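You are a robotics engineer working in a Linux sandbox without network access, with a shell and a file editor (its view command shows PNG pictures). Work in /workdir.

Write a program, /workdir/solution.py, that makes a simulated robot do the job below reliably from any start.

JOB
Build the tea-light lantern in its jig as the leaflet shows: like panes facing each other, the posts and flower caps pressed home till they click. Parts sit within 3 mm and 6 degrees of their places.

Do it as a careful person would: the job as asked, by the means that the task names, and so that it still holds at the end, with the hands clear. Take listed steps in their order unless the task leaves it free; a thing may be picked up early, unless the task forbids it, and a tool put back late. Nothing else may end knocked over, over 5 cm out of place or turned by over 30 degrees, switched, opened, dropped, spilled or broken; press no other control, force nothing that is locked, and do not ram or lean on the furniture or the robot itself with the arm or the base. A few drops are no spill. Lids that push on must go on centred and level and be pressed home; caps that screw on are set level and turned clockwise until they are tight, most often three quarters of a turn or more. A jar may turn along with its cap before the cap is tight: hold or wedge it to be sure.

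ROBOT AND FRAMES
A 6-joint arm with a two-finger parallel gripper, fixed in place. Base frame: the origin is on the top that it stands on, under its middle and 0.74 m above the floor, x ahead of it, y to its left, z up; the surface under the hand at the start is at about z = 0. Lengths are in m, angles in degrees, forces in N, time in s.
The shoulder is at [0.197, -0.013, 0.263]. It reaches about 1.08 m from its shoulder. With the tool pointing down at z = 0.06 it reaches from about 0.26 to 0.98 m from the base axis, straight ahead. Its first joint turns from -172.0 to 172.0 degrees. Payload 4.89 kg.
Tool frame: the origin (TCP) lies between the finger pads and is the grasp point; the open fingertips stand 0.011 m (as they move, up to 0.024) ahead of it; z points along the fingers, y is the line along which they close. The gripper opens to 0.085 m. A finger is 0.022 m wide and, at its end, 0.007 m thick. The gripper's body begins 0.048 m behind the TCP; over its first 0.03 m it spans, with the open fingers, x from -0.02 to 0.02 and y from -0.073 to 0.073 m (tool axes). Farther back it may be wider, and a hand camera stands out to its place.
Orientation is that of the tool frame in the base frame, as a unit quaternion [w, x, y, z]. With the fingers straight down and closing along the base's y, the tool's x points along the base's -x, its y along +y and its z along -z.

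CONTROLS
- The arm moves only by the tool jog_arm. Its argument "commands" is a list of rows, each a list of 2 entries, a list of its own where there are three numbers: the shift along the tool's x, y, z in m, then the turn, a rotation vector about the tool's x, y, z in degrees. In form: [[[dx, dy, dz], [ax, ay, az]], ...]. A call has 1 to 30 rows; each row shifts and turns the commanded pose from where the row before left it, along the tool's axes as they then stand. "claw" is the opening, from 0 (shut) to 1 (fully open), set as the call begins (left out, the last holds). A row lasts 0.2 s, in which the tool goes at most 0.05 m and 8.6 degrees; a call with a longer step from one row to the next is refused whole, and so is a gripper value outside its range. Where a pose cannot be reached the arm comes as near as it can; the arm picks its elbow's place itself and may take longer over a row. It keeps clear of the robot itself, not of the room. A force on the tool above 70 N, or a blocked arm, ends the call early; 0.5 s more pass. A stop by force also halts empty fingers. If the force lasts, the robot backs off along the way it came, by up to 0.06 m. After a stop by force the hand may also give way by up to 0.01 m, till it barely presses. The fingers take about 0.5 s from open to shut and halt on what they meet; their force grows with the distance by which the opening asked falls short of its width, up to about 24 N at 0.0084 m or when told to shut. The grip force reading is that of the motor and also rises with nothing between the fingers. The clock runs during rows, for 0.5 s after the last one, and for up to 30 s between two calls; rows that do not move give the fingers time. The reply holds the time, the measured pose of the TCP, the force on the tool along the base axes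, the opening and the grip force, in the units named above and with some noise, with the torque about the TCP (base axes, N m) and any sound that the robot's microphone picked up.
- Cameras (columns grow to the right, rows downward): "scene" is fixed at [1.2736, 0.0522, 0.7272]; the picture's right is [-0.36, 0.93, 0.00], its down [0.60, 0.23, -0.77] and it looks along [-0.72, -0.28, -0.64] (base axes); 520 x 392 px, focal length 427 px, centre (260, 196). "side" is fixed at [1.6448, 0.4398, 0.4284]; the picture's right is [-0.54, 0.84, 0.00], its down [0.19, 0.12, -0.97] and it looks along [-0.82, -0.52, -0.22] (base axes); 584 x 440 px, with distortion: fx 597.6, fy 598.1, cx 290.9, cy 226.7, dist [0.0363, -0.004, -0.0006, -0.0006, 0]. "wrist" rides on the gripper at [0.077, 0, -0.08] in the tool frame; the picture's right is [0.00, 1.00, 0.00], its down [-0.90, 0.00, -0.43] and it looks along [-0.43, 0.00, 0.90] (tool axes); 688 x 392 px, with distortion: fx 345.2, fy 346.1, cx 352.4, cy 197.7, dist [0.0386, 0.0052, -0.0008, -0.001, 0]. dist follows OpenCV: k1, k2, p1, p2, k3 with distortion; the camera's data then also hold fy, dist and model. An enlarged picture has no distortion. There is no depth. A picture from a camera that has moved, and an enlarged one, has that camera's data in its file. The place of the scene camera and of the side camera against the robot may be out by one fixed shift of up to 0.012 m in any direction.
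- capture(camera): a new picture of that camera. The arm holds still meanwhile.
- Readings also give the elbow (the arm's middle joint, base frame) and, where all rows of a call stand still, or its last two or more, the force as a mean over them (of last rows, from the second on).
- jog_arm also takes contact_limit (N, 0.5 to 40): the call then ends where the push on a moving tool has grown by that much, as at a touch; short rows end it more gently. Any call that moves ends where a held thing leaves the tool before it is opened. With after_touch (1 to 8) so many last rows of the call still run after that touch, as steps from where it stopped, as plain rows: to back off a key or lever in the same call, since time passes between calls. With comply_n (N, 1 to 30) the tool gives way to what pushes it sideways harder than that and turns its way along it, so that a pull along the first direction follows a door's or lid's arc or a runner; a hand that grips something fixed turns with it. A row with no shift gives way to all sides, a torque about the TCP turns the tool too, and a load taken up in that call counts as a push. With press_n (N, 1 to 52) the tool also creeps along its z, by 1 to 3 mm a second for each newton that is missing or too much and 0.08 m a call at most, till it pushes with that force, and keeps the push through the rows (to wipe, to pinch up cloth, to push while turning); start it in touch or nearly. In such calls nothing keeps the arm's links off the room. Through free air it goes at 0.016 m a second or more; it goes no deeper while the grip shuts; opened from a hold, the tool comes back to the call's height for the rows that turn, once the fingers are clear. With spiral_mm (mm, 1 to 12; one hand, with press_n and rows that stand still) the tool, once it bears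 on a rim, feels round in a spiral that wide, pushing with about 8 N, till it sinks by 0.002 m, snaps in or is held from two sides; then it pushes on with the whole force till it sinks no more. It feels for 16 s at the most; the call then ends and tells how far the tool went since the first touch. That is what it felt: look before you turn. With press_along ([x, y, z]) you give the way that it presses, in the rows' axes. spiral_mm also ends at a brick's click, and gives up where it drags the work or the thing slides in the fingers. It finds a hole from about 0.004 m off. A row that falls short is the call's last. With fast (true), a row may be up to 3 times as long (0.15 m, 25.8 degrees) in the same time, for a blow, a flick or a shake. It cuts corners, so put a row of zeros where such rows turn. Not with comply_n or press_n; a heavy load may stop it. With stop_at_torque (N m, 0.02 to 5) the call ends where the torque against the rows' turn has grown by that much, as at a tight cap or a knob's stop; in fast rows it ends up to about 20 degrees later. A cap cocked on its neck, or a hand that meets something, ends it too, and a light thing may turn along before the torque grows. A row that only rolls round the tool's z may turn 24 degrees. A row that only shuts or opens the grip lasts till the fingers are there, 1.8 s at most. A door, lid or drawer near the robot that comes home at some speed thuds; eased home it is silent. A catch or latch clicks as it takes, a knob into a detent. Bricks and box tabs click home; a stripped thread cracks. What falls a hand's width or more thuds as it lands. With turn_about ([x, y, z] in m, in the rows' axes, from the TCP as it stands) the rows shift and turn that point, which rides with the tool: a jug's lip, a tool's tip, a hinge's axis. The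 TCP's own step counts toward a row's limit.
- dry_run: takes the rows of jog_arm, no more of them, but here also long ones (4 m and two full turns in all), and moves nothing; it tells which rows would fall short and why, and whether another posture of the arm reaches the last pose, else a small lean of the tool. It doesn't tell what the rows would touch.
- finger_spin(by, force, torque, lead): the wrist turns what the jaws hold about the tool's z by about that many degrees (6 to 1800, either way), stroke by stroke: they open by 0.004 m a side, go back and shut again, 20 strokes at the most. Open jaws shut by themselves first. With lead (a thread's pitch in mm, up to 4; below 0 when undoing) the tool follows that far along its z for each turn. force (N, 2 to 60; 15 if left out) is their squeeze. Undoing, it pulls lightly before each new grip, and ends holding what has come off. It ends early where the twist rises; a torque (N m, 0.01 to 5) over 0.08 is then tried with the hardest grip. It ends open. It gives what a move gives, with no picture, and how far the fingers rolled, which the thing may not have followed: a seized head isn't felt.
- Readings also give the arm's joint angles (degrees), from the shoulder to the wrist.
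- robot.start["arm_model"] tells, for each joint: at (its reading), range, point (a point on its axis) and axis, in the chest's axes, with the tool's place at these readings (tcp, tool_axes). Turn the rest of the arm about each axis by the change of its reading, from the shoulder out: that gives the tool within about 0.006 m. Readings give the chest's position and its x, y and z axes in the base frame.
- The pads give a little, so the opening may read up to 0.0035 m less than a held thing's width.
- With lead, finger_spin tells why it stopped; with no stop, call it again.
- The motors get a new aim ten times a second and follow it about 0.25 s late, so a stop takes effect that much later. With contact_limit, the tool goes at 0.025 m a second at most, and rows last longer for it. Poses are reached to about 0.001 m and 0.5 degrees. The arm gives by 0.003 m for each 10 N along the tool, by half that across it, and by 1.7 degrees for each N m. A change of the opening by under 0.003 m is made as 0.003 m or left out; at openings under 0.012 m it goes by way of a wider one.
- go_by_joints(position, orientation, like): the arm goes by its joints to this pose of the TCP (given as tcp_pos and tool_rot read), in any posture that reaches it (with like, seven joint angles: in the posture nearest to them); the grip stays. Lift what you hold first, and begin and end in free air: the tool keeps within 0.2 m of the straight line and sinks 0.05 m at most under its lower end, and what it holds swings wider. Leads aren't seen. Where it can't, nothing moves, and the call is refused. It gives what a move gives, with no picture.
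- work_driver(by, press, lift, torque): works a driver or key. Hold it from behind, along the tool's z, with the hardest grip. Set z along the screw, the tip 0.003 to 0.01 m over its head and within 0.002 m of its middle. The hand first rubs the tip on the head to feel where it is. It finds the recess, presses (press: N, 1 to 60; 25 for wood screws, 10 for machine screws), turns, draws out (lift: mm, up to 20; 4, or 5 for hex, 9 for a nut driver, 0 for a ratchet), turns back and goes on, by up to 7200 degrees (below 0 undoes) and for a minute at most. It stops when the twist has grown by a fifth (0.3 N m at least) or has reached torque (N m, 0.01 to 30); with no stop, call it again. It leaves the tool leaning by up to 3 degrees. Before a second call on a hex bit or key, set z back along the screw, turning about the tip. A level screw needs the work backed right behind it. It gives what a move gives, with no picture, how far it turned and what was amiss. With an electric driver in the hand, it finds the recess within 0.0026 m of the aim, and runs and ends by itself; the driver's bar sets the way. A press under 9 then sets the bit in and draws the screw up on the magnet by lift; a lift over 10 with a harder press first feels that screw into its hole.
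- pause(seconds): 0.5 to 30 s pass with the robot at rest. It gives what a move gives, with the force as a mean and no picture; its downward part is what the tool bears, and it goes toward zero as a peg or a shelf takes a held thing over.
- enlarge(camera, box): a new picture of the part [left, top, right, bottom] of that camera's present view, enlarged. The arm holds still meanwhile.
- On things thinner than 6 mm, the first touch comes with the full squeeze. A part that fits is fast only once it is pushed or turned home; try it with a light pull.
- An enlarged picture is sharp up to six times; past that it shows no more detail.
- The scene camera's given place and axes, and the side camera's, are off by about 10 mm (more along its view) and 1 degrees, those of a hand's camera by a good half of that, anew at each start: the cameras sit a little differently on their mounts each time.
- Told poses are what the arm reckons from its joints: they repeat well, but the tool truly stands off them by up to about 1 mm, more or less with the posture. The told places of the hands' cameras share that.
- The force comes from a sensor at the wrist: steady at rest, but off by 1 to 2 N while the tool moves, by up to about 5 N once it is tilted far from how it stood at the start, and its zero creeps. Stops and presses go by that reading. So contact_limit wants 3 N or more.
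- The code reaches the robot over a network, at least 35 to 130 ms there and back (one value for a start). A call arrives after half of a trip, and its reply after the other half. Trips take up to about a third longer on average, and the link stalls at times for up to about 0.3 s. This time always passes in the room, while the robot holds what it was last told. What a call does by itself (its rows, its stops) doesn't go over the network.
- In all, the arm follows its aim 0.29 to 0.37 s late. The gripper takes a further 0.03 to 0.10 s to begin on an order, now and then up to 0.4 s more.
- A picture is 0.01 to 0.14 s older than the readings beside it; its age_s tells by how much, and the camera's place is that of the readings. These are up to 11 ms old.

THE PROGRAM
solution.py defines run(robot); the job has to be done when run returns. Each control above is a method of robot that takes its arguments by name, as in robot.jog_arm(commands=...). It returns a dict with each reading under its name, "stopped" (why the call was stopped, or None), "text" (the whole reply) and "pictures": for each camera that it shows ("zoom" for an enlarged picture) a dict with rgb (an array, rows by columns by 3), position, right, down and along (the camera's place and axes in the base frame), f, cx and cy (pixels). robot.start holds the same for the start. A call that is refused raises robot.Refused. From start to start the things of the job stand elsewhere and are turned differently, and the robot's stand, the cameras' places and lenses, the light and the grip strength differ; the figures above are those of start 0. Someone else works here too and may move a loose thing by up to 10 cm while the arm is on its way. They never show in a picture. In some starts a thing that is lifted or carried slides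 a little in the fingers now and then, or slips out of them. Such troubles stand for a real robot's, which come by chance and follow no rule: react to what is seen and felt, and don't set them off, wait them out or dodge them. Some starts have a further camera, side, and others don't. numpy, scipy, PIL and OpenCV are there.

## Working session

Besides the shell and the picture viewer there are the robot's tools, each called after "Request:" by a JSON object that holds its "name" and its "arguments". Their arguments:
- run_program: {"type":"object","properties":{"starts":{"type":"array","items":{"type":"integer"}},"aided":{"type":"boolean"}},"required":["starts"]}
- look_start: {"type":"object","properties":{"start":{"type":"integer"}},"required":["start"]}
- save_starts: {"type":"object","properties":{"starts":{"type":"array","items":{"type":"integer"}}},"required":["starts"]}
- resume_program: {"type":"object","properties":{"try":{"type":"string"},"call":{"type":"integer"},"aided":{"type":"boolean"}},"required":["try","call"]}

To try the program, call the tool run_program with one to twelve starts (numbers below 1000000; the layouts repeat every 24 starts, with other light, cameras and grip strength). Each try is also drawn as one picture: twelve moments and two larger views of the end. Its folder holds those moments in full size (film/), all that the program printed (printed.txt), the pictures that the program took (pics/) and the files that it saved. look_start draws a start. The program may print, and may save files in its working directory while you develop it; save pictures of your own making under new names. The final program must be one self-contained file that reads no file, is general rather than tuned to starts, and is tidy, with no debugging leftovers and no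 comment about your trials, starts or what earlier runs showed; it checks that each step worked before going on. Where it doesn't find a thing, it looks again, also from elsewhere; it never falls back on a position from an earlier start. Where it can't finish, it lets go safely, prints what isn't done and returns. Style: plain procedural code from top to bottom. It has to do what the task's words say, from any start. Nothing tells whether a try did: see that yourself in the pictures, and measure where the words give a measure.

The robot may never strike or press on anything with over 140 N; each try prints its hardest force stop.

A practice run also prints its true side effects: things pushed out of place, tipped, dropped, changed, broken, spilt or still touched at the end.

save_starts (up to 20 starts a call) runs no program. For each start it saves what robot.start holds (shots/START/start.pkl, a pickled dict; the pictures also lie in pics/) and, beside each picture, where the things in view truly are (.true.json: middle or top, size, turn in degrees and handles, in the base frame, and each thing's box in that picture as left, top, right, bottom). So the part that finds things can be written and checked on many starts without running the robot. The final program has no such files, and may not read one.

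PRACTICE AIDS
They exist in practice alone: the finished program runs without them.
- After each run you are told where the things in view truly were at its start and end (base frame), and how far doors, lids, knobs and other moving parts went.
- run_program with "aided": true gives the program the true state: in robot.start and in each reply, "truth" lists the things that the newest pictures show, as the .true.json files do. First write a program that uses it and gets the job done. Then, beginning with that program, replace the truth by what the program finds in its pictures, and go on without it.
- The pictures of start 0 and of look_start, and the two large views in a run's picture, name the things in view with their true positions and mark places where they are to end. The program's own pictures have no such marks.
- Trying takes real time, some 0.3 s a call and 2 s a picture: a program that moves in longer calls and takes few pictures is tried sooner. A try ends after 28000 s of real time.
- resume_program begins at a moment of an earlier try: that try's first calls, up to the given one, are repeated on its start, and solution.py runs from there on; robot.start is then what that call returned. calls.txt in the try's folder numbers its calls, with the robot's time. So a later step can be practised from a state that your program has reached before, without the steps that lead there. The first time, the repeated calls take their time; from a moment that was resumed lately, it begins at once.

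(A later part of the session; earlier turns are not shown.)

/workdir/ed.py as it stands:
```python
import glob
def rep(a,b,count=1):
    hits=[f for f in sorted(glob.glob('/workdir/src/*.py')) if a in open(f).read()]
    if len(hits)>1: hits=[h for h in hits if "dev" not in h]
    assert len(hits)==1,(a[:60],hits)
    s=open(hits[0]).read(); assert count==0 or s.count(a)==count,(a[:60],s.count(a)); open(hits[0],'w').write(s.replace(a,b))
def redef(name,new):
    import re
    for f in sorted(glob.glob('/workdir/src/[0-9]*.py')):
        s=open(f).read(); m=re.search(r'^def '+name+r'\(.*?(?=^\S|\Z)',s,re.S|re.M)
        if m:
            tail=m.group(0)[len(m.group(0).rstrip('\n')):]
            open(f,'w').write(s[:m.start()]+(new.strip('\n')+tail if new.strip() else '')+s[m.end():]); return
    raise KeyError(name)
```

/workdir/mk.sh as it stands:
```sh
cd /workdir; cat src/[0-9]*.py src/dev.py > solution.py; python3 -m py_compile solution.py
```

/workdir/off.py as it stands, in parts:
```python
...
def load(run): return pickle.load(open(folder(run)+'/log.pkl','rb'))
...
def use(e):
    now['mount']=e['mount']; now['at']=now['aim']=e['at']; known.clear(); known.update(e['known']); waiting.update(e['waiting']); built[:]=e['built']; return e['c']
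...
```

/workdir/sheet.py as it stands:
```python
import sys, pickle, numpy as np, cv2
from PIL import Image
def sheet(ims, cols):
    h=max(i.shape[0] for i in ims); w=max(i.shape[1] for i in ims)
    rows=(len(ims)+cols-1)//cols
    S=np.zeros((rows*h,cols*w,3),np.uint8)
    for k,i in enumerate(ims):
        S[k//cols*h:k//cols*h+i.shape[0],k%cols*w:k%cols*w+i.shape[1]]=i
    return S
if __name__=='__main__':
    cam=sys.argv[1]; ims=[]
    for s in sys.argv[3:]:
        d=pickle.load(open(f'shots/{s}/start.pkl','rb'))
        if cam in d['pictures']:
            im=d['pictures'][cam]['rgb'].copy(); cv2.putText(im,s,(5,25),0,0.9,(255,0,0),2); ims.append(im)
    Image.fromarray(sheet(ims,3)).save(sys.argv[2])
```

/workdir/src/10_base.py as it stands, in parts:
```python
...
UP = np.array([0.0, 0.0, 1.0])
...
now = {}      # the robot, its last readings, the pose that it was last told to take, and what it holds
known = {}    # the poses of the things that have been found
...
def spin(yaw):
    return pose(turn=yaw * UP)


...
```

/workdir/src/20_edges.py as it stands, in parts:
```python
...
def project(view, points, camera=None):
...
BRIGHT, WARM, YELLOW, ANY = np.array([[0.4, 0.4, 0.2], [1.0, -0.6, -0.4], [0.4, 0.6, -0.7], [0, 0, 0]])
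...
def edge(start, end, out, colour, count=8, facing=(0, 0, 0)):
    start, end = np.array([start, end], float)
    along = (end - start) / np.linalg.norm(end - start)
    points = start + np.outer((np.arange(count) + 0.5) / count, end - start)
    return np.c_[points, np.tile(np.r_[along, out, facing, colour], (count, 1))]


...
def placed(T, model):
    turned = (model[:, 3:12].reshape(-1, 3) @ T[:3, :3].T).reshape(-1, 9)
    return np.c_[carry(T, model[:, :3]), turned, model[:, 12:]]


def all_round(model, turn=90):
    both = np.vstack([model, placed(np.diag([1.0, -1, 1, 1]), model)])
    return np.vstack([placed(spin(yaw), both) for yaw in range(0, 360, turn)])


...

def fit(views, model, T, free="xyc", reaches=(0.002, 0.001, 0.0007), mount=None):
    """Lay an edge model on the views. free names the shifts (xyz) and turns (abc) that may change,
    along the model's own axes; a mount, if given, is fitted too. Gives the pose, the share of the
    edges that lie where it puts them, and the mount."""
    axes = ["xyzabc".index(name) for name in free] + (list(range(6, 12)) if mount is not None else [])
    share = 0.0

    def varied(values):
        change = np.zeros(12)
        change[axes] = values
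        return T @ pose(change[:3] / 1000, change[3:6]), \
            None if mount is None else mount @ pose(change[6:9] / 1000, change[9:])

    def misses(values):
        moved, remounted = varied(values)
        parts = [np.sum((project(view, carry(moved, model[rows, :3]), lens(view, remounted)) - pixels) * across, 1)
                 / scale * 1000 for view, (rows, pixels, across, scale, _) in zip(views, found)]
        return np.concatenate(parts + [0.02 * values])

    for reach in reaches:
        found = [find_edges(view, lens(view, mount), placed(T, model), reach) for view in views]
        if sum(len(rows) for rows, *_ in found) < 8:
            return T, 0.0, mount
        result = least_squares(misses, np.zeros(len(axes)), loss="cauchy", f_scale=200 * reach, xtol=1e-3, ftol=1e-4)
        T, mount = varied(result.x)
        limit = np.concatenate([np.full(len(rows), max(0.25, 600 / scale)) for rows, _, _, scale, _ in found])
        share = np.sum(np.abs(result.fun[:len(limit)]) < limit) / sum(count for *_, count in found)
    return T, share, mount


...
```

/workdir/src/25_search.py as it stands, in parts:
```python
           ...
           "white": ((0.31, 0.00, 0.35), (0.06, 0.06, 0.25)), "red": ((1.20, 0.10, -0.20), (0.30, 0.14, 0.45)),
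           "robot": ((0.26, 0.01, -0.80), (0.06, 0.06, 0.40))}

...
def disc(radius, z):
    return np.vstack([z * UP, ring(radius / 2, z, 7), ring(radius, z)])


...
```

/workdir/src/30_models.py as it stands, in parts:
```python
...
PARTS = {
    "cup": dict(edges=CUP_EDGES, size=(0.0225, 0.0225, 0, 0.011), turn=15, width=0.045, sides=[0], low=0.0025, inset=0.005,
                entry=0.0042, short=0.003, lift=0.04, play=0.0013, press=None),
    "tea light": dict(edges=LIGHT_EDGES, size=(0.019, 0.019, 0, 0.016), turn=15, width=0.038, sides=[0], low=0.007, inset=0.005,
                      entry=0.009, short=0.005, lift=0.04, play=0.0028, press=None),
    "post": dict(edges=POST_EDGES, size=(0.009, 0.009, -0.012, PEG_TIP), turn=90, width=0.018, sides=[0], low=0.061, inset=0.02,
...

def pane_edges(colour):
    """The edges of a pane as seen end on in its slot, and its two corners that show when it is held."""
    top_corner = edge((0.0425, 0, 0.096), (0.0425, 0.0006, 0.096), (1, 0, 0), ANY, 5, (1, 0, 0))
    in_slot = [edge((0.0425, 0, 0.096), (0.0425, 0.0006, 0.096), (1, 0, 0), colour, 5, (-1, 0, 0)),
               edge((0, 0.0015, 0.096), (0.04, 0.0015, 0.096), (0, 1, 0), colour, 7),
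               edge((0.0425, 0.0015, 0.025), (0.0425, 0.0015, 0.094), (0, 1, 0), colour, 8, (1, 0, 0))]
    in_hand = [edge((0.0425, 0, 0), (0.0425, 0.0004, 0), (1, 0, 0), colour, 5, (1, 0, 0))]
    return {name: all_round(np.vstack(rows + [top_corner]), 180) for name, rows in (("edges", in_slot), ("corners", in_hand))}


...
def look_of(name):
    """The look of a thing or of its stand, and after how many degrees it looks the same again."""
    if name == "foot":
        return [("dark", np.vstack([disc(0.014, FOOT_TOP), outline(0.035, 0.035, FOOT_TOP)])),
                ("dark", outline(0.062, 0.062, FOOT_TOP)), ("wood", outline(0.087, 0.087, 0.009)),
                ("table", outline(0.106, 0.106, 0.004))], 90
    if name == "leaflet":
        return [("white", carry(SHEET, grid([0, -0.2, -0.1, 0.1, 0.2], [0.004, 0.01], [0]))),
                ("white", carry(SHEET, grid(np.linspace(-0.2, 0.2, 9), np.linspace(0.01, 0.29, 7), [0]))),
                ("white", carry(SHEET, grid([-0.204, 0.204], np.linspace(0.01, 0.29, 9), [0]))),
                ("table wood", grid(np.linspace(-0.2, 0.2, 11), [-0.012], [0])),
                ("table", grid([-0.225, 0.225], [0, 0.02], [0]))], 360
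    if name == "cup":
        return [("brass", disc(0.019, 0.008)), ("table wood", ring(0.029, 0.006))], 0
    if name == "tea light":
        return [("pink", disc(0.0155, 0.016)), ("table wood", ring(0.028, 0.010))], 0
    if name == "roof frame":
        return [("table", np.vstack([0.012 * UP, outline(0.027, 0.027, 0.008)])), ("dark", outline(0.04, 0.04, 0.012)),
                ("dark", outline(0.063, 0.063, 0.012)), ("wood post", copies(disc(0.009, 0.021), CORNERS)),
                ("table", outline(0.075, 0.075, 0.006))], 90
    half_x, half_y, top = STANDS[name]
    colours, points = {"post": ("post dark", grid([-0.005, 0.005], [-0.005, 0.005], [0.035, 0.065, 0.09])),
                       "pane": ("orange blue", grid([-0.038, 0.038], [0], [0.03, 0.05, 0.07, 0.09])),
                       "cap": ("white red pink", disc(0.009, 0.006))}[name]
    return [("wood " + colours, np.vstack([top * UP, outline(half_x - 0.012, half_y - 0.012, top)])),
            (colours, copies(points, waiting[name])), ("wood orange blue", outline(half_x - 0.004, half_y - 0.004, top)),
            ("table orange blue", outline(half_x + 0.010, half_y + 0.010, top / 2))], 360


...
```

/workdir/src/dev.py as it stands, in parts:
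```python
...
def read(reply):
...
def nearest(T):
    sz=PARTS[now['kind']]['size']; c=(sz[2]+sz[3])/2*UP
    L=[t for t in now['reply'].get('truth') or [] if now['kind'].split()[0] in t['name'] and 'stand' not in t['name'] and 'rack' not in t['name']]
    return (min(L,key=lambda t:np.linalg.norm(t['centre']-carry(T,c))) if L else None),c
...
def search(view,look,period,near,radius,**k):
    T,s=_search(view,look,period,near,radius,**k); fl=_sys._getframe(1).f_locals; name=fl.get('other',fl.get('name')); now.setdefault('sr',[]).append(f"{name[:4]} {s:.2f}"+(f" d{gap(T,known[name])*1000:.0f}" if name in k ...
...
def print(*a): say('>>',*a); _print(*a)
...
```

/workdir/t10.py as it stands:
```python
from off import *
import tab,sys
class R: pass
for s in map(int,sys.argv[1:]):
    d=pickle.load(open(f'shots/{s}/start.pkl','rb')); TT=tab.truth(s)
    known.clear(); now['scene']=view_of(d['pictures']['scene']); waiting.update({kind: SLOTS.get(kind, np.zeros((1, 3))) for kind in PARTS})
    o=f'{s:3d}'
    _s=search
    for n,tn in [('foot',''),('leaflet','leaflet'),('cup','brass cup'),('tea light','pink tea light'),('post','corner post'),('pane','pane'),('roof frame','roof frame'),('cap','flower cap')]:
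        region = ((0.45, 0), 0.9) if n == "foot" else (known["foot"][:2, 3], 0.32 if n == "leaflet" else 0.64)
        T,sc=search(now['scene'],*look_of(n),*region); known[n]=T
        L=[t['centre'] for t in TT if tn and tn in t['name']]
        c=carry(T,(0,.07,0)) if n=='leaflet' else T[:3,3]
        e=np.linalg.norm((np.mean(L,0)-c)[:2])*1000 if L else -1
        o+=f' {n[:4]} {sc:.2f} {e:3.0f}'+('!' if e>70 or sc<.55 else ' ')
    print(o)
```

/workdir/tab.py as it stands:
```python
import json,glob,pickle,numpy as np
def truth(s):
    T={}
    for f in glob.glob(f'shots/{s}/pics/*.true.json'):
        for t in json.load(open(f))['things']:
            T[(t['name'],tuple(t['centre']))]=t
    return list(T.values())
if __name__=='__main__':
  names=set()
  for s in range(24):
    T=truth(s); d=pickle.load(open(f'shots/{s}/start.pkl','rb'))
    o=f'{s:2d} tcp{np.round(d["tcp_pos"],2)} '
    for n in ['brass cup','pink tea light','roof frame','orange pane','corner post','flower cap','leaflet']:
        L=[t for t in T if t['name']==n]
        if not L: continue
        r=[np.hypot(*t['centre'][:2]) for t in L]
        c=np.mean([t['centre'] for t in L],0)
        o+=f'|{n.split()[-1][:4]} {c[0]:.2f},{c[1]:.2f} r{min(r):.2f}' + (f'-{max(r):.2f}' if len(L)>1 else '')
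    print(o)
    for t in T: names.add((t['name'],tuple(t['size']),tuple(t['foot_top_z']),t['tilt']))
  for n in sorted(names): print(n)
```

Request:
{"name": "run_program", "arguments": {"starts": [0,1,3,5], "aided": true}}

```text
start 0: the program ran to its end; ended at 519 s after 320 calls; force stops 0; side effects: none; picture: runs/017_start0/film.png
truly, at the start (base frame, m): brass cup middle [0.489, -0.433, 0.006], turned 7.0 degrees; pink tea light middle [0.929, -0.476, 0.008], turned -53.0 degrees; orange pane middle [0.347, -0.329, 0.054], turned -162.0 degrees; blue pane middle [0.238, -0.364, 0.054], turned -162.0 degrees; orange pane middle [0.255, -0.418, 0.054], turned -162.0 degrees; blue pane middle [0.364, -0.384, 0.054], turned -162.0 degrees; roof frame middle [0.777, -0.284, 0.011], turned -53.0 degrees; corner post middle [0.496, -0.146, 0.068], turned 163.0 degrees; corner post middle [0.443, -0.13, 0.068], turned 163.0 degrees; corner post middle [0.39, -0.114, 0.068], turned 163.0 degrees; corner post middle [0.338, -0.098, 0.068], turned 163.0 degrees; flower cap middle [0.935, -0.227, 0.026], turned 180.0 degrees; flower cap middle [0.935, -0.279, 0.026], turned -130.0 degrees; flower cap middle [0.935, -0.331, 0.026], turned -80.0 degrees; flower cap middle [0.935, -0.383, 0.026], turned -30.0 degrees; pane stand middle [0.301, -0.374, 0.013], turned -162.0 degrees
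truly, at the end (base frame, m): brass cup middle [0.549, -0.286, 0.033], turned 24.0 degrees; pink tea light middle [0.549, -0.286, 0.037], turned -20.0 degrees; orange pane middle [0.551, -0.237, 0.075], turned 180.0 degrees; blue pane middle [0.598, -0.285, 0.075], turned -90.0 degrees; orange pane middle [0.549, -0.334, 0.075], turned 180.0 degrees; blue pane middle [0.501, -0.285, 0.075], turned -90.0 degrees; roof frame middle [0.55, -0.285, 0.136], turned -90.0 degrees; corner post middle [0.502, -0.333, 0.075], turned 180.0 degrees; corner post middle [0.502, -0.237, 0.075], turned -180.0 degrees; corner post middle [0.598, -0.238, 0.075], turned 180.0 degrees; corner post middle [0.598, -0.334, 0.075], turned 180.0 degrees; flower cap middle [0.598, -0.238, 0.144], turned 164.0 degrees; flower cap middle [0.502, -0.237, 0.144], turned -145.0 degrees; flower cap middle [0.501, -0.333, 0.144], turned -110.0 degrees; flower cap middle [0.597, -0.334, 0.144], turned -16.0 degrees; lantern foot middle [0.55, -0.285, 0.02], turned 180.0 degrees
The lantern is built.

start 1: the program ran to its end; ended at 481 s after 319 calls; force stops 0; side effects: none; picture: runs/017_start1/film.png
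truly, at the start (base frame, m): brass cup middle [0.801, -0.182, 0.006], turned 99.0 degrees; pink tea light middle [1.06, -0.291, 0.008], turned 101.0 degrees; orange pane middle [0.376, -0.398, 0.054], turned -173.0 degrees; blue pane middle [0.261, -0.411, 0.054], turned -173.0 degrees; orange pane middle [0.268, -0.468, 0.054], turned -173.0 degrees; blue pane middle [0.382, -0.454, 0.054], turned -173.0 degrees; roof frame middle [0.543, -0.082, 0.011], turned 176.0 degrees; corner post middle [0.402, -0.294, 0.068], turned -172.0 degrees; corner post middle [0.347, -0.302, 0.068], turned -172.0 degrees; corner post middle [0.293, -0.31, 0.068], turned -172.0 degrees; corner post middle [0.238, -0.318, 0.068], turned -172.0 degrees; flower cap middle [0.941, -0.238, 0.026], turned -180.0 degrees; flower cap middle [0.941, -0.29, 0.026], turned -130.0 degrees; flower cap middle [0.942, -0.342, 0.026], turned -80.0 degrees; flower cap middle [0.942, -0.394, 0.026], turned -30.0 degrees; lantern foot middle [0.55, -0.285, 0.02], turned 180.0 degrees
truly, at the end (base frame, m): brass cup middle [0.55, -0.286, 0.033], turned 85.0 degrees; pink tea light middle [0.551, -0.285, 0.037], turned 101.0 degrees; orange pane middle [0.55, -0.333, 0.075], turned 180.0 degrees; blue pane middle [0.599, -0.285, 0.075], turned -90.0 degrees; orange pane middle [0.55, -0.237, 0.075], turned 180.0 degrees; blue pane middle [0.503, -0.284, 0.075], turned -90.0 degrees; roof frame middle [0.55, -0.285, 0.136], turned 179.0 degrees; corner post middle [0.598, -0.237, 0.075], turned -180.0 degrees; corner post middle [0.503, -0.237, 0.075], turned 180.0 degrees; corner post middle [0.502, -0.333, 0.075], turned 180.0 degrees; corner post middle [0.598, -0.333, 0.075], turned -90.0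 degrees; flower cap middle [0.599, -0.238, 0.144], turned 148.0 degrees; flower cap middle [0.503, -0.237, 0.144], turned -145.0 degrees; flower cap middle [0.502, -0.333, 0.144], turned -110.0 degrees; flower cap middle [0.598, -0.334, 0.144], turned -1.0 degrees; lantern foot middle [0.55, -0.285, 0.02], turned 180.0 degrees
The lantern is built.

start 3: the program ran to its end; ended at 273 s after 175 calls; force stops 0; side effects: lantern pane is still touched; picture: runs/017_start3/film.png
truly, at the start (base frame, m): brass cup middle [0.364, -0.585, 0.006], turned -99.0 degrees; pink tea light middle [0.043, -0.666, 0.008], turned -97.0 degrees; orange pane middle [0.354, -0.836, 0.054], turned -112.0 degrees; blue pane middle [0.311, -0.943, 0.054], turned -112.0 degrees; orange pane middle [0.364, -0.964, 0.054], turned -112.0 degrees; blue pane middle [0.407, -0.857, 0.054], turned -112.0 degrees; roof frame middle [0.155, -0.288, 0.011], turned 85.0 degrees; corner post middle [0.077, -0.747, 0.068], turned -73.0 degrees; corner post middle [0.093, -0.799, 0.068], turned -73.0 degrees; corner post middle [0.109, -0.852, 0.068], turned -73.0 degrees; corner post middle [0.125, -0.905, 0.068], turned -73.0 degrees; flower cap middle [0.296, -0.265, 0.026], turned -106.0 degrees; flower cap middle [0.346, -0.279, 0.026], turned -56.0 degrees; flower cap middle [0.396, -0.294, 0.026], turned -6.0 degrees; flower cap middle [0.445, -0.308, 0.026], turned 44.0 degrees; leaflet middle [0.565, -0.607, 0.133], turned -89.0 degrees
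truly, at the end (base frame, m): brass cup middle [0.235, -0.6, 0.033], turned -116.0 degrees; pink tea light middle [0.235, -0.601, 0.037], turned -81.0 degrees; orange pane middle [0.234, -0.553, 0.075], turned 180.0 degrees; blue pane middle [0.308, -0.941, 0.054], turned -112.0 degrees; orange pane middle [0.235, -0.648, 0.213], turned 180.0 degrees; blue pane middle [0.406, -0.857, 0.054], turned -112.0 degrees; roof frame middle [0.155, -0.288, 0.011], turned 85.0 degrees; corner post middle [0.187, -0.552, 0.075], turned -90.0 degrees; corner post middle [0.283, -0.552, 0.075], turned -90.0 degrees; corner post middle [0.187, -0.648, 0.075], turned -90.0 degrees; corner post middle [0.283, -0.648, 0.075], turned -90.0 degrees; flower cap middle [0.296, -0.265, 0.026], turned -106.0 degrees; flower cap middle [0.346, -0.279, 0.026], turned -56.0 degrees; flower cap middle [0.396, -0.294, 0.026], turned -6.0 degrees; flower cap middle [0.445, -0.308, 0.026], turned 44.0 degrees; lantern foot middle [0.235, -0.6, 0.02], turned -90.0 degrees
  return _methods._mean(a, axis=axis, dtype=dtype,
  ret = um.true_divide(
=''
              ~~~~~~~~^^^^^^^^^^^^^^^^^^^^^
  File "solution.py", line 297, in measure
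    view = snap(carry(T, shown[:, :3]), 0.002 + reach + np.abs(offsets).max())
  File "solution.py", line 975, in snap
    v=_snap(around,margin); LOG.append(dict(tag=caller()+' '+now.get('kind',''),c=dict(v),mount=now['mount'],at=now['at'],load=now['load'],known=dict(known),waiting=dict(waiting),built=list(built),truth=now['reply'].get('truth'),t=now['reply']['time_s'])); return v
  File "solution.py", line 183, in snap
    low, high = pixels.min(0) - pad, pixels.max(0) + pad
                ~~~~~~~~~~^^^
    return umr_minimum(a, axis, None, out, keepdims, initial, where)
ValueError: zero-size array to reduction operation minimum which has no identity

start 5: the program ran to its end; ended at 506 s after 331 calls; force stops 0; side effects: none; picture: runs/017_start5/film.png
truly, at the start (base frame, m): brass cup middle [0.412, -0.315, 0.006], turned -73.0 degrees; pink tea light middle [0.283, 0.003, 0.008], turned -91.0 degrees; orange pane middle [0.815, -0.124, 0.054], turned 9.0 degrees; blue pane middle [0.928, -0.106, 0.054], turned 9.0 degrees; orange pane middle [0.919, -0.05, 0.054], turned 9.0 degrees; blue pane middle [0.806, -0.068, 0.054], turned 9.0 degrees; roof frame middle [0.434, -0.055, 0.011], turned -111.0 degrees; corner post middle [0.812, -0.309, 0.068], turned 0.0 degrees; corner post middle [0.867, -0.31, 0.068], turned 0.0 degrees; corner post middle [0.922, -0.31, 0.068], turned 0.0 degrees; corner post middle [0.977, -0.31, 0.068], turned 0.0 degrees; flower cap middle [0.278, -0.353, 0.026], turned 5.0 degrees; flower cap middle [0.273, -0.301, 0.026], turned 55.0 degrees; flower cap middle [0.269, -0.25, 0.026], turned 105.0 degrees; flower cap middle [0.265, -0.198, 0.026], turned 155.0 degrees; leaflet middle [0.539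, 0.17, 0.133], turned -4.0 degrees
truly, at the end (base frame, m): brass cup middle [0.601, -0.166, 0.033], turned -31.0 degrees; pink tea light middle [0.6, -0.166, 0.037], turned -58.0 degrees; orange pane middle [0.6, -0.117, 0.075], turned 0.0 degrees; blue pane middle [0.649, -0.165, 0.075], turned -90.0 degrees; orange pane middle [0.6, -0.213, 0.075], turned 0.0 degrees; blue pane middle [0.552, -0.166, 0.075], turned -90.0 degrees; roof frame middle [0.601, -0.166, 0.136], turned -89.0 degrees; corner post middle [0.648, -0.117, 0.075], turned 0.0 degrees; corner post middle [0.552, -0.118, 0.075], turned 0.0 degrees; corner post middle [0.552, -0.214, 0.075], turned 0.0 degrees; corner post middle [0.648, -0.213, 0.075], turned 90.0 degrees; flower cap middle [0.648, -0.117, 0.144], turned 76.0 degrees; flower cap middle [0.552, -0.118, 0.144], turned 126.0 degrees; flower cap middle [0.553, -0.214, 0.144], turned 56.0 degrees; flower cap middle [0.649, -0.213, 0.144], turned -119.0 degrees; lantern foot middle [0.6, -0.166, 0.02], turned 0.0 degrees
cup: the cup is not where it was seen
The lantern is built.
```

```bash
cd /workdir; sed -n '/pane orange/,$p' runs/017_start3/out.txt | head -24; echo; sed -n '/pane orange/,$p' runs/017_start1/out.txt | grep -v "look\|measure_lantern\|snap" | cut -c1-130; sed -n '/ cup/,/tea light/p' runs/017_start5/out.txt | tail -16
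```

```text
  226 pane orange
  228   #43 look pane 0.81 d2
  228   grip 3 [ 352. -837.] tilt 10 roll 34 stretch 0.748 room [27. 52. 61.]
  231   #44 pick [-0.8, -0.7, -0.0] [-1.6, 0.0, 0.1] 0.89 | true-est [-1.0, 0.4, 0.0] t2
  242   #45 measure_load [-0.0, -0.0, 1.8] [0.0, -0.1, 0.0] 0.80 | true-est [-0.1, -0.7, -2.2] t0
  242   #46 measure_lantern [-0.5, -0.9, 0.0] [0.0, 0.0, 0.1] 0.54 
  249    set_in touch True [-0.1, -0.2, 1.9] 123.8 [-0.7, 0.2, 1.2]
  252   #47 check [0.9, 0.3, 0.0] [0.0, 0.0, 0.0] 0.41 
  252 pane orange
  255   #48 look pane 0.73 d3
  255   grip 0 [ 363. -966.] tilt -40 roll -150 stretch 0.8 room [21. 27. 52.]
  262   #49 pick [1.7, 1.7, 0.0] [0.1, 0.0, 0.0] 1.00 | true-est [0.3, -2.1, 0.0] t2
  273 Traceback (most recent call last):
  File "solution.py", line 1019, in run
    try: _run(robot)
         ~~~~^^^^^^^
  File "solution.py", line 941, in run
    install(part)
    ~~~~~~~^^^^^^
  File "solution.py", line 1011, in install
    now['kind']=part['kind']; now['seat']=part['seat']; say(part['kind'],part.get('colour','')); return _install(part)
                                                                                                        ~~~~~~~~^^^^^^
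  File "solution.py", line 915, in install
    turned = set_in(part)

  222 pane orange
  225   grip 0 [ 268. -468.] tilt 0 roll 92 stretch 0.403 room [27. 52. 62.]
  229   #42 pick [0.2, 1.3, 0.0] [2.0, -0.0, 0.1] 0.98 | true-est [0.2, 0.3, 0.0] t2
  240   #43 measure_load [-0.0, -0.0, -0.5] [-0.0, -0.0, -0.0] 1.00 | true-est [-0.1, 0.4, 0.1] t0
  247    set_in touch True [-0.5, -0.5, -0.2] 123.1 [-1.0, 0.5, 0.4]
  250   #45 check [0.8, 0.2, 0.0] [0.0, 0.0, 0.0] 0.70 
  250 pane orange
  254   grip 2 [ 376. -397.] tilt 0 roll 106 stretch 0.398 room [27. 52. 56.]
  257   #47 pick [0.2, -1.4, 0.0] [-2.0, -0.0, 0.1] 0.84 | true-est [-0.3, 0.8, 0.1] t2
  267   #48 measure_load [-0.0, 0.0, 0.3] [-0.0, -0.1, -0.0] 1.00 | true-est [0.5, -0.1, 0.2] t0
  275    set_in touch True [-0.2, -0.1, 0.0] 122.5 [-1.3, 0.1, 0.2]
  278   #50 check [0.7, 0.3, 0.0] [0.0, 0.0, -0.0] 0.58 
  278 pane blue
  281   grip 1 [ 382. -454.] tilt 0 roll 105 stretch 0.448 room [52. 65. 73.]
  284   #52 pick [0.2, 1.6, 0.0] [2.0, -0.0, -0.0] 0.97 | true-est [0.2, -0.1, 0.0] t2
  295   #53 measure_load [-0.0, 0.0, 0.4] [0.0, -0.0, -0.0] 1.00 | true-est [-0.4, -0.1, -0.4] t0
  303    set_in touch True [0.9, -0.2, 0.0] 122.4 [-0.7, 0.2, 0.8]
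  306   #55 check [0.4, 0.4, 0.0] [0.0, 0.0, 0.0] 0.50 
  306 pane blue
  309   grip 0 [ 261. -411.] tilt 0 roll 92 stretch 0.347 room [52. 78. 78.]
  312   #57 pick [0.0, -2.3, 0.0] [-2.1, -0.0, -0.1] 0.75 | true-est [0.4, 0.3, 0.0] t2
  323   #58 measure_load [-0.0, 0.0, 1.9] [0.0, -0.2, 0.0] 1.00 | true-est [1.0, 0.2, -1.8] t1
  331    set_in touch True [-0.8, 0.5, 1.7] 122.6 [-0.6, 0.6, 0.7]
  334   #60 check [-0.9, 0.3, 0.0] [0.0, 0.0, 0.0] 0.72 
  334 roof frame 
  337   grip 0 [543. -81.] tilt 0 roll 66 stretch 0.319 room [  3.  99. 108.]
  341   #62 pick [0.2, -0.3, 0.0] [0.0, 0.0, 0.0] 0.75 | true-est [0.3, -0.2, 5.0] t0
  350   #63 measure_load [0.1, 0.2, 0.4] [0.2, -0.0, 0.2] 0.66 | true-est [0.3, -0.2, 4.2] t0
  354    set_in touch True [0.4, -0.2, -0.2] 149.7 [-1.4, 0.2, 0.5]
  357   #65 check [0.4, 0.3, 0.0] [0.0, 0.0, 0.0] 0.44 
  357 cap 
  361   grip 0 [ 942. -239.] tilt 10 roll 37 stretch 0.774 room [ 6. 11. 22.]
  364   #67 pick [-0.6, -0.2, 0.0] [0.0, 0.0, -0.0] 1.00 | true-est [-0.5, 0.2, -0.0] t0
  375   #68 measure_load [1.2, -0.3, -0.2] [0.0, -0.4, -0.0] 0.95 | true-est [-0.7, 0.2, -0.1] t3
  379    set_in touch True [0.6, -0.1, 1.8] 165.0 [-1.1, 0.2, 2.9]
  381   #70 check [1.2, 0.8, 0.0] [0.0, 0.0, 0.0] 1.00 
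  385    press_home touch True  172.2 [-0.4, 0.1, 2.2]
  386    press_home 20 False  171.0 [-4.1, 2.8, 17.6]
  387 cap 
  390   grip 0 [ 942. -291.] tilt 20 roll 50 stretch 0.777 room [ 6. 16. 22.]
  394   #72 pick [0.0, -1.0, 0.0] [0.0, 0.0, 0.0] 1.00 | true-est [-1.0, -0.0, 0.0] t0
  405   #73 measure_load [0.9, -0.2, 0.0] [0.0, -0.3, -0.0] 0.93 | true-est [-0.7, -0.3, -0.1] t1
  409    set_in touch True [0.5, -0.3, 1.5] 164.8 [-1.4, -1.0, 2.2]
  412   #75 check [1.1, 0.3, 0.0] [0.0, 0.0, 0.0] 1.00 
  416    press_home touch True  172.4 [-1.2, -0.3, 1.8]
  417    press_home 20 False  170.6 [-4.1, 2.6, 18.3]
  418 cap 
  421   grip 0 [ 942. -343.] tilt 20 roll 31 stretch 0.776 room [ 6. 10. 22.]
  425   #77 pick [-0.4, 0.1, 0.0] [0.0, 0.0, -0.0] 1.00 | true-est [-0.4, 0.3, 0.0] t0
  436   #78 measure_load [0.4, -0.2, -0.2] [0.0, -0.9, 0.0] 0.82 | true-est [-0.3, 0.1, 0.7] t1
  440    set_in touch True [0.1, -0.5, 1.4] 165.0 [-1.0, -1.2, 2.2]
  443   #80 check [1.9, -0.2, 0.0] [0.0, 0.0, 0.0] 1.00 
  446    press_home touch True  172.3 [-0.5, -0.1, 1.5]
  448    press_home 20 False  170.7 [-4.3, 1.4, 17.8]
  449 cap 
  453   grip 0 [ 943. -395.] tilt 20 roll -3 stretch 0.779 room [ 6. 22. 78.]
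  457   #82 pick [-0.9, 0.3, 0.0] [0.0, 0.0, -0.0] 1.00 | true-est [-0.2, 0.1, -0.0] t0
  467   #83 measure_load [1.0, -0.1, -0.1] [-0.0, -0.1, -0.0] 0.97 | true-est [-1.4, 0.1, 0.4] t1
  470    set_in touch True [0.2, -0.1, 1.2] 164.6 [-0.1, -0.1, 0.9]
  473   #85 check [1.0, -0.2, 0.0] [0.0, 0.0, 0.0] 1.00 
  477    press_home touch True  172.3 [-0.9, 0.0, 1.6]
  478    press_home 20 False  170.7 [-4.6, 2.9, 18.4]
  479 >> The lantern is built.
cpu 16
   48   #12 look cup 0.77 d2, cap 0.86 d3
   48   grip 0 [ 412. -315.] tilt 0 roll 47 stretch 0.353 room [ 5. 59. 65.]
   51   #13 pick [0.0, -0.0, 0.0] [0.0, 0.0, -0.0] 0.00 | true-est [9.3, 65.8, 0.5] t0
   51 >> cup: the cup is not where it was seen
   56   #14 look cup 0.40 d77, cap 0.86 d1
   56   guess cup 0.84
   58   #15 look cup 0.44 d40, cap 0.84 d2
   62   #16 look cup 0.92, tea  0.93 d1, roof 0.70 d1, cap 0.79 d1
   66   #17 look cup 0.67 d2, cap 0.85 d0
   66   grip 0 [ 473. -341.] tilt 0 roll 51 stretch 0.418 room [ 5. 66. 78.]
   70   #18 pick [-0.2, -0.5, 0.0] [0.0, 0.0, -0.0] 0.88 | true-est [0.3, 0.6, 0.5] t0
   80   #19 measure_load [0.1, -0.1, -0.2] [0.0, -0.4, 0.0] 0.69 | true-est [0.3, 0.1, -0.1] t0
   80   #20 measure_lantern [-0.1, 0.1, 0.0] [0.0, 0.0, -0.2] 0.47 
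   84    set_in touch True [0.2, -0.3, 1.9] 53.3 [0.2, -0.3, 0.3]
   87   #21 check [-0.1, 0.2, 0.0] [0.0, 0.0, -0.0] 0.69 
   87 tea light 
```

```bash
cd /workdir && python3 off.py 3 17s5:12 14 15 17 17s3:49 17s1:68
```

```text
(no output)
```

View /workdir/pics/a.png

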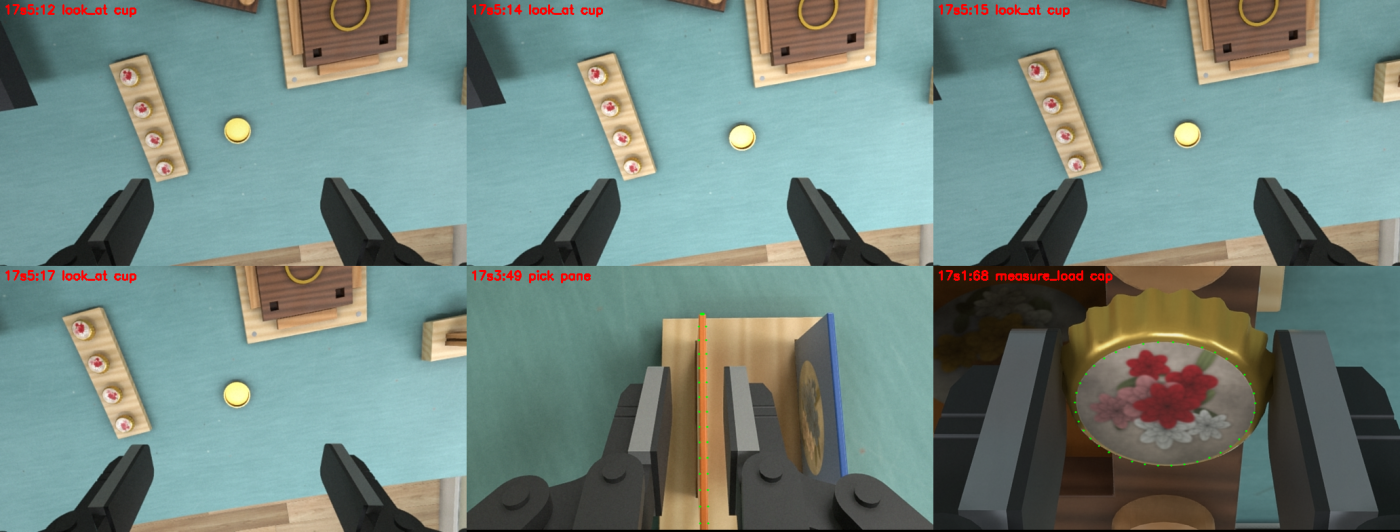

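```bash
cd /workdir && python3 - <<'E'
from off import *
for i in (12,14,15,17):
    e=load('17s5')[i]; v=use(e); c=[t for t in e['truth'] if 'cup' in t['name']][0]['centre']
    red, green, blue = np.moveaxis(np.log(cv2.GaussianBlur(v["rgb"].astype(np.float32), (0, 0), 0.6) + 10), 2, 0)
    shade = np.stack([red - green, blue - green, (red + green + blue) / 3], -1)
    table = (shade[..., 0] < -0.12) & (np.abs(shade[..., 1]) < 0.18); shade-=np.median(shade[table],0)
    p=np.rint(project(v,c+disc(.014,0))).astype(int); print(shade[p[:,1],p[:,0]].mean(0).round(2),shade[p[:,1],p[:,0]].std(0).round(2),v['rgb'][p[0,1],p[0,0]])
E
python3 - <<'E'
from ed import *
redef('pane_edges','''
def pane_edges(colour):
    """The edges of a pane as seen end on in its slot, and the corners of its near end, which show when it is held."""
    corners = np.vstack([edge((-0.0425, -0.0006, z), (-0.0425, 0.0006, z), (-1, 0, 0), shade, 10, (facing, 0, 0))
                         for z, shade, facing in ((0.096, ANY, -1), (0.096, colour, 1), (0, colour, -1))])
    sides = np.vstack([edge((0, 0.0015, 0.096), (0.04, 0.0015, 0.096), (0, 1, 0), colour, 7),
                       edge((0.0425, 0.0015, 0.025), (0.0425, 0.0015, 0.094), (0, 1, 0), colour, 8, (1, 0, 0))])
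    return dict(edges=np.vstack([all_round(sides, 180), corners[:20], placed(spin(180), corners[:20])]), corners=corners)
''')
rep('''"robot": (''','''"gleam": ((0.33, -0.60, 0.35), (0.06, 0.22, 0.22)), "robot": (''')
rep('''[("brass", disc(0.019''','''[("brass gleam", disc(0.019''')
rep('''def fit(views, model, T, free="xyc", reaches=(0.002, 0.001, 0.0007), mount=None):''','''def fit(views, model, T, free="xyc", reaches=(0.002, 0.001, 0.0007), mount=None):''')
rep('''[0.02 * values]''','''[(0.02 if len(model) > 30 else 0.4) * values]''')
s=open('src/dev.py').read()
s=s.replace("""    sz=PARTS[now['kind']]['size']; c=(sz[2]+sz[3])/2*UP
""","""    sz=PARTS[now['kind']]['size']; c=(sz[2]+sz[3])/2*UP if now['kind']!='roof frame' else .0105*UP
""")
open('src/dev.py','w').write(s)
E
cat > rep.py <<'E'
"""compact report of runs: anomalies only"""
import sys,re,glob
for d in sorted(glob.glob(f'/workdir/runs/{int(sys.argv[1]):03d}_start*'),key=lambda d:int(d.split('start')[1])):
    if len(sys.argv)>2 and d.split('start')[1] not in sys.argv[2:]: continue
    print('==',d.split('/')[-1]); kind=''; drop=0
    try: lines=open(d+'/out.txt').read().split('\n')
    except FileNotFoundError: continue
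    for l in lines:
        m=re.match(r'\s*\d+ (cup|tea light|post|pane|roof frame|cap) ?(\w*)$',l)
        if m: kind=m.group(1)[:4]; continue
        show='>>' in l or 'Error' in l or ('!' in l and 'snap' not in l and 'sank' not in l) or 'DROP' in l or 'spiral' in l or drop>0 or 'NOTE' in l
        drop=2 if 'DROP' in l else drop-1
        m=re.search(r'#\d+ (pick|measure_load|check|measure_lantern) (\[.*?\]) (\[.*?\]) ([\d.]+)(?:.*true-est (\[.*?\]) t(\d+))?',l)
        if m:
            p,r,s=eval(m.group(2)),eval(m.group(3)),float(m.group(4)); t=eval(m.group(5)) if m.group(5) else [0,0,0]
            mx=lambda a:max(map(abs,a))
            if m.group(1)=='pick': show|=s<.55 or mx(t)>2.2 or mx(p)>4
            if m.group(1)=='measure_load': show|=s<.55 or mx(t[:2])>2.2 or abs(t[2])>3.5 or mx(p)>2.5 or mx(r)>1.3
            if m.group(1)=='check': show|=s<.35 or mx(p)>1.6
            if m.group(1)=='measure_lantern': show|=mx(p)>1.2 or s<.25
        m=re.search(r'#\d+ look \w+ +([\d.]+)',l)
        if m: show|=float(m.group(1))<.66
        m=re.search(r'set_in touch \w+ (\[.*?\])',l)
        if m and kind!='post': show|=eval(m.group(1))[2]>3.5
        if re.search(r'press_home (28|36)',l): show=True
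        if show: print(kind,re.sub(r' +',' ',l.replace(', ',','))[:170])
E
bash mk.sh; python3 rep.py 17 0 5
```

```text
[ 0.31 -0.51  0.34] [0.02 0.05 0.03] [252 250 157]
[ 0.28 -0.24  0.33] [0.   0.06 0.02] [255 255 215]
[ 0.28 -0.35  0.4 ] [0.   0.05 0.02] [255 255 194]
[ 0.28 -0.41  0.33] [0.   0.05 0.02] [254 254 178]
== 017_start0
tea   94 set_in touch True [0.7,-0.2,3.8] 63.1 [-1.7,-0.4,1.3]
post  192 set_in spiral True [1.8,-0.6,0.2] 112.5 [0.2,-0.5,1.1]
roof  364 #63 pick [-0.1,0.0,0.0] [0.0,0.0,0.2] 0.75 | true-est [-0.5,0.5,5.0] t0
roof  376 #64 measure_load [-0.2,0.1,0.5] [0.3,-0.3,-0.1] 0.82 | true-est [0.0,-0.2,4.7] t0
roof  376 #65 measure_lantern [-0.4,0.5,0.0] [0.0,0.0,-0.7] 0.14 
cap  424 #73 pick [4.8,-0.6,0.0] [0.0,0.0,0.0] 0.95 | true-est [-0.2,0.1,0.0] t0
cap  459 #78 pick [5.5,-2.3,0.0] [0.0,0.0,0.0] 0.95 | true-est [-0.2,0.1,0.0] t0
cap  492 #83 pick [-1.5,5.2,0.0] [0.0,0.0,-0.0] 0.93 | true-est [-0.7,-0.1,-0.0] t0
cap  517 >> The lantern is built.
== 017_start5
cup  51 #13 pick [0.0,-0.0,0.0] [0.0,0.0,-0.0] 0.00 | true-est [9.3,65.8,0.5] t0
cup  51 >> cup: the cup is not where it was seen
cup  56 #14 look cup 0.40 d77,cap 0.86 d1
cup  58 #15 look cup 0.44 d40,cap 0.84 d2
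post  204 set_in spiral True [0.8,-0.9,0.4] 113.6 [-0.2,0.3,0.2]
roof  368 #68 pick [-0.5,0.3,0.0] [0.0,0.0,-0.3] 0.69 | true-est [0.0,-0.0,5.0] t0
roof  378 #69 measure_load [-0.0,-0.2,-0.3] [-0.2,0.1,0.0] 0.74 | true-est [0.4,0.4,4.6] t0
roof  378 #70 measure_lantern [-0.2,0.5,0.0] [0.0,0.0,-0.3] 0.15 
cap  504 >> The lantern is built.
```

```bash
cd /workdir && python3 - <<'E'
from ed import *
rep('((0.33, -0.60, 0.35), (0.06, 0.22, 0.22))','((0.30, -0.46, 0.36), (0.05, 0.16, 0.20))')
from off import *
for i in (12,14,15,17):
    e=load('17s5')[i]; v=use(e); v.pop('maps',None); print(search(v,*look_of('cup'),known.get('cup',np.eye(4))[:2,3] if i!=17 else (.47,-.34),.14)[1])
E
python3 t10.py $(seq 0 23) | awk '{f+=$3;l+=$6;c+=$9;p+=$15; if ($0~/!/) print} END {print f/24,l/24,c/24,p/24}'; bash mk.sh
```

```text
0.9671277714377776
0.9093867949753313
0.9487173593027124
0.960576748933096
  9 foot 0.67  -1  leaf 0.81  -1  cup 0.94  25  tea  0.91  37  post 0.78  30  pane 0.45 178! roof 0.79  30  cap 0.81  23 
 18 foot 0.79  -1  leaf 0.83  -1  cup 0.87   7  tea  0.75   3  post 0.80   6  pane 0.91  14  roof 0.76   8  cap 0.54   3!
0.771667 0.799583 0.92 0.7825
```

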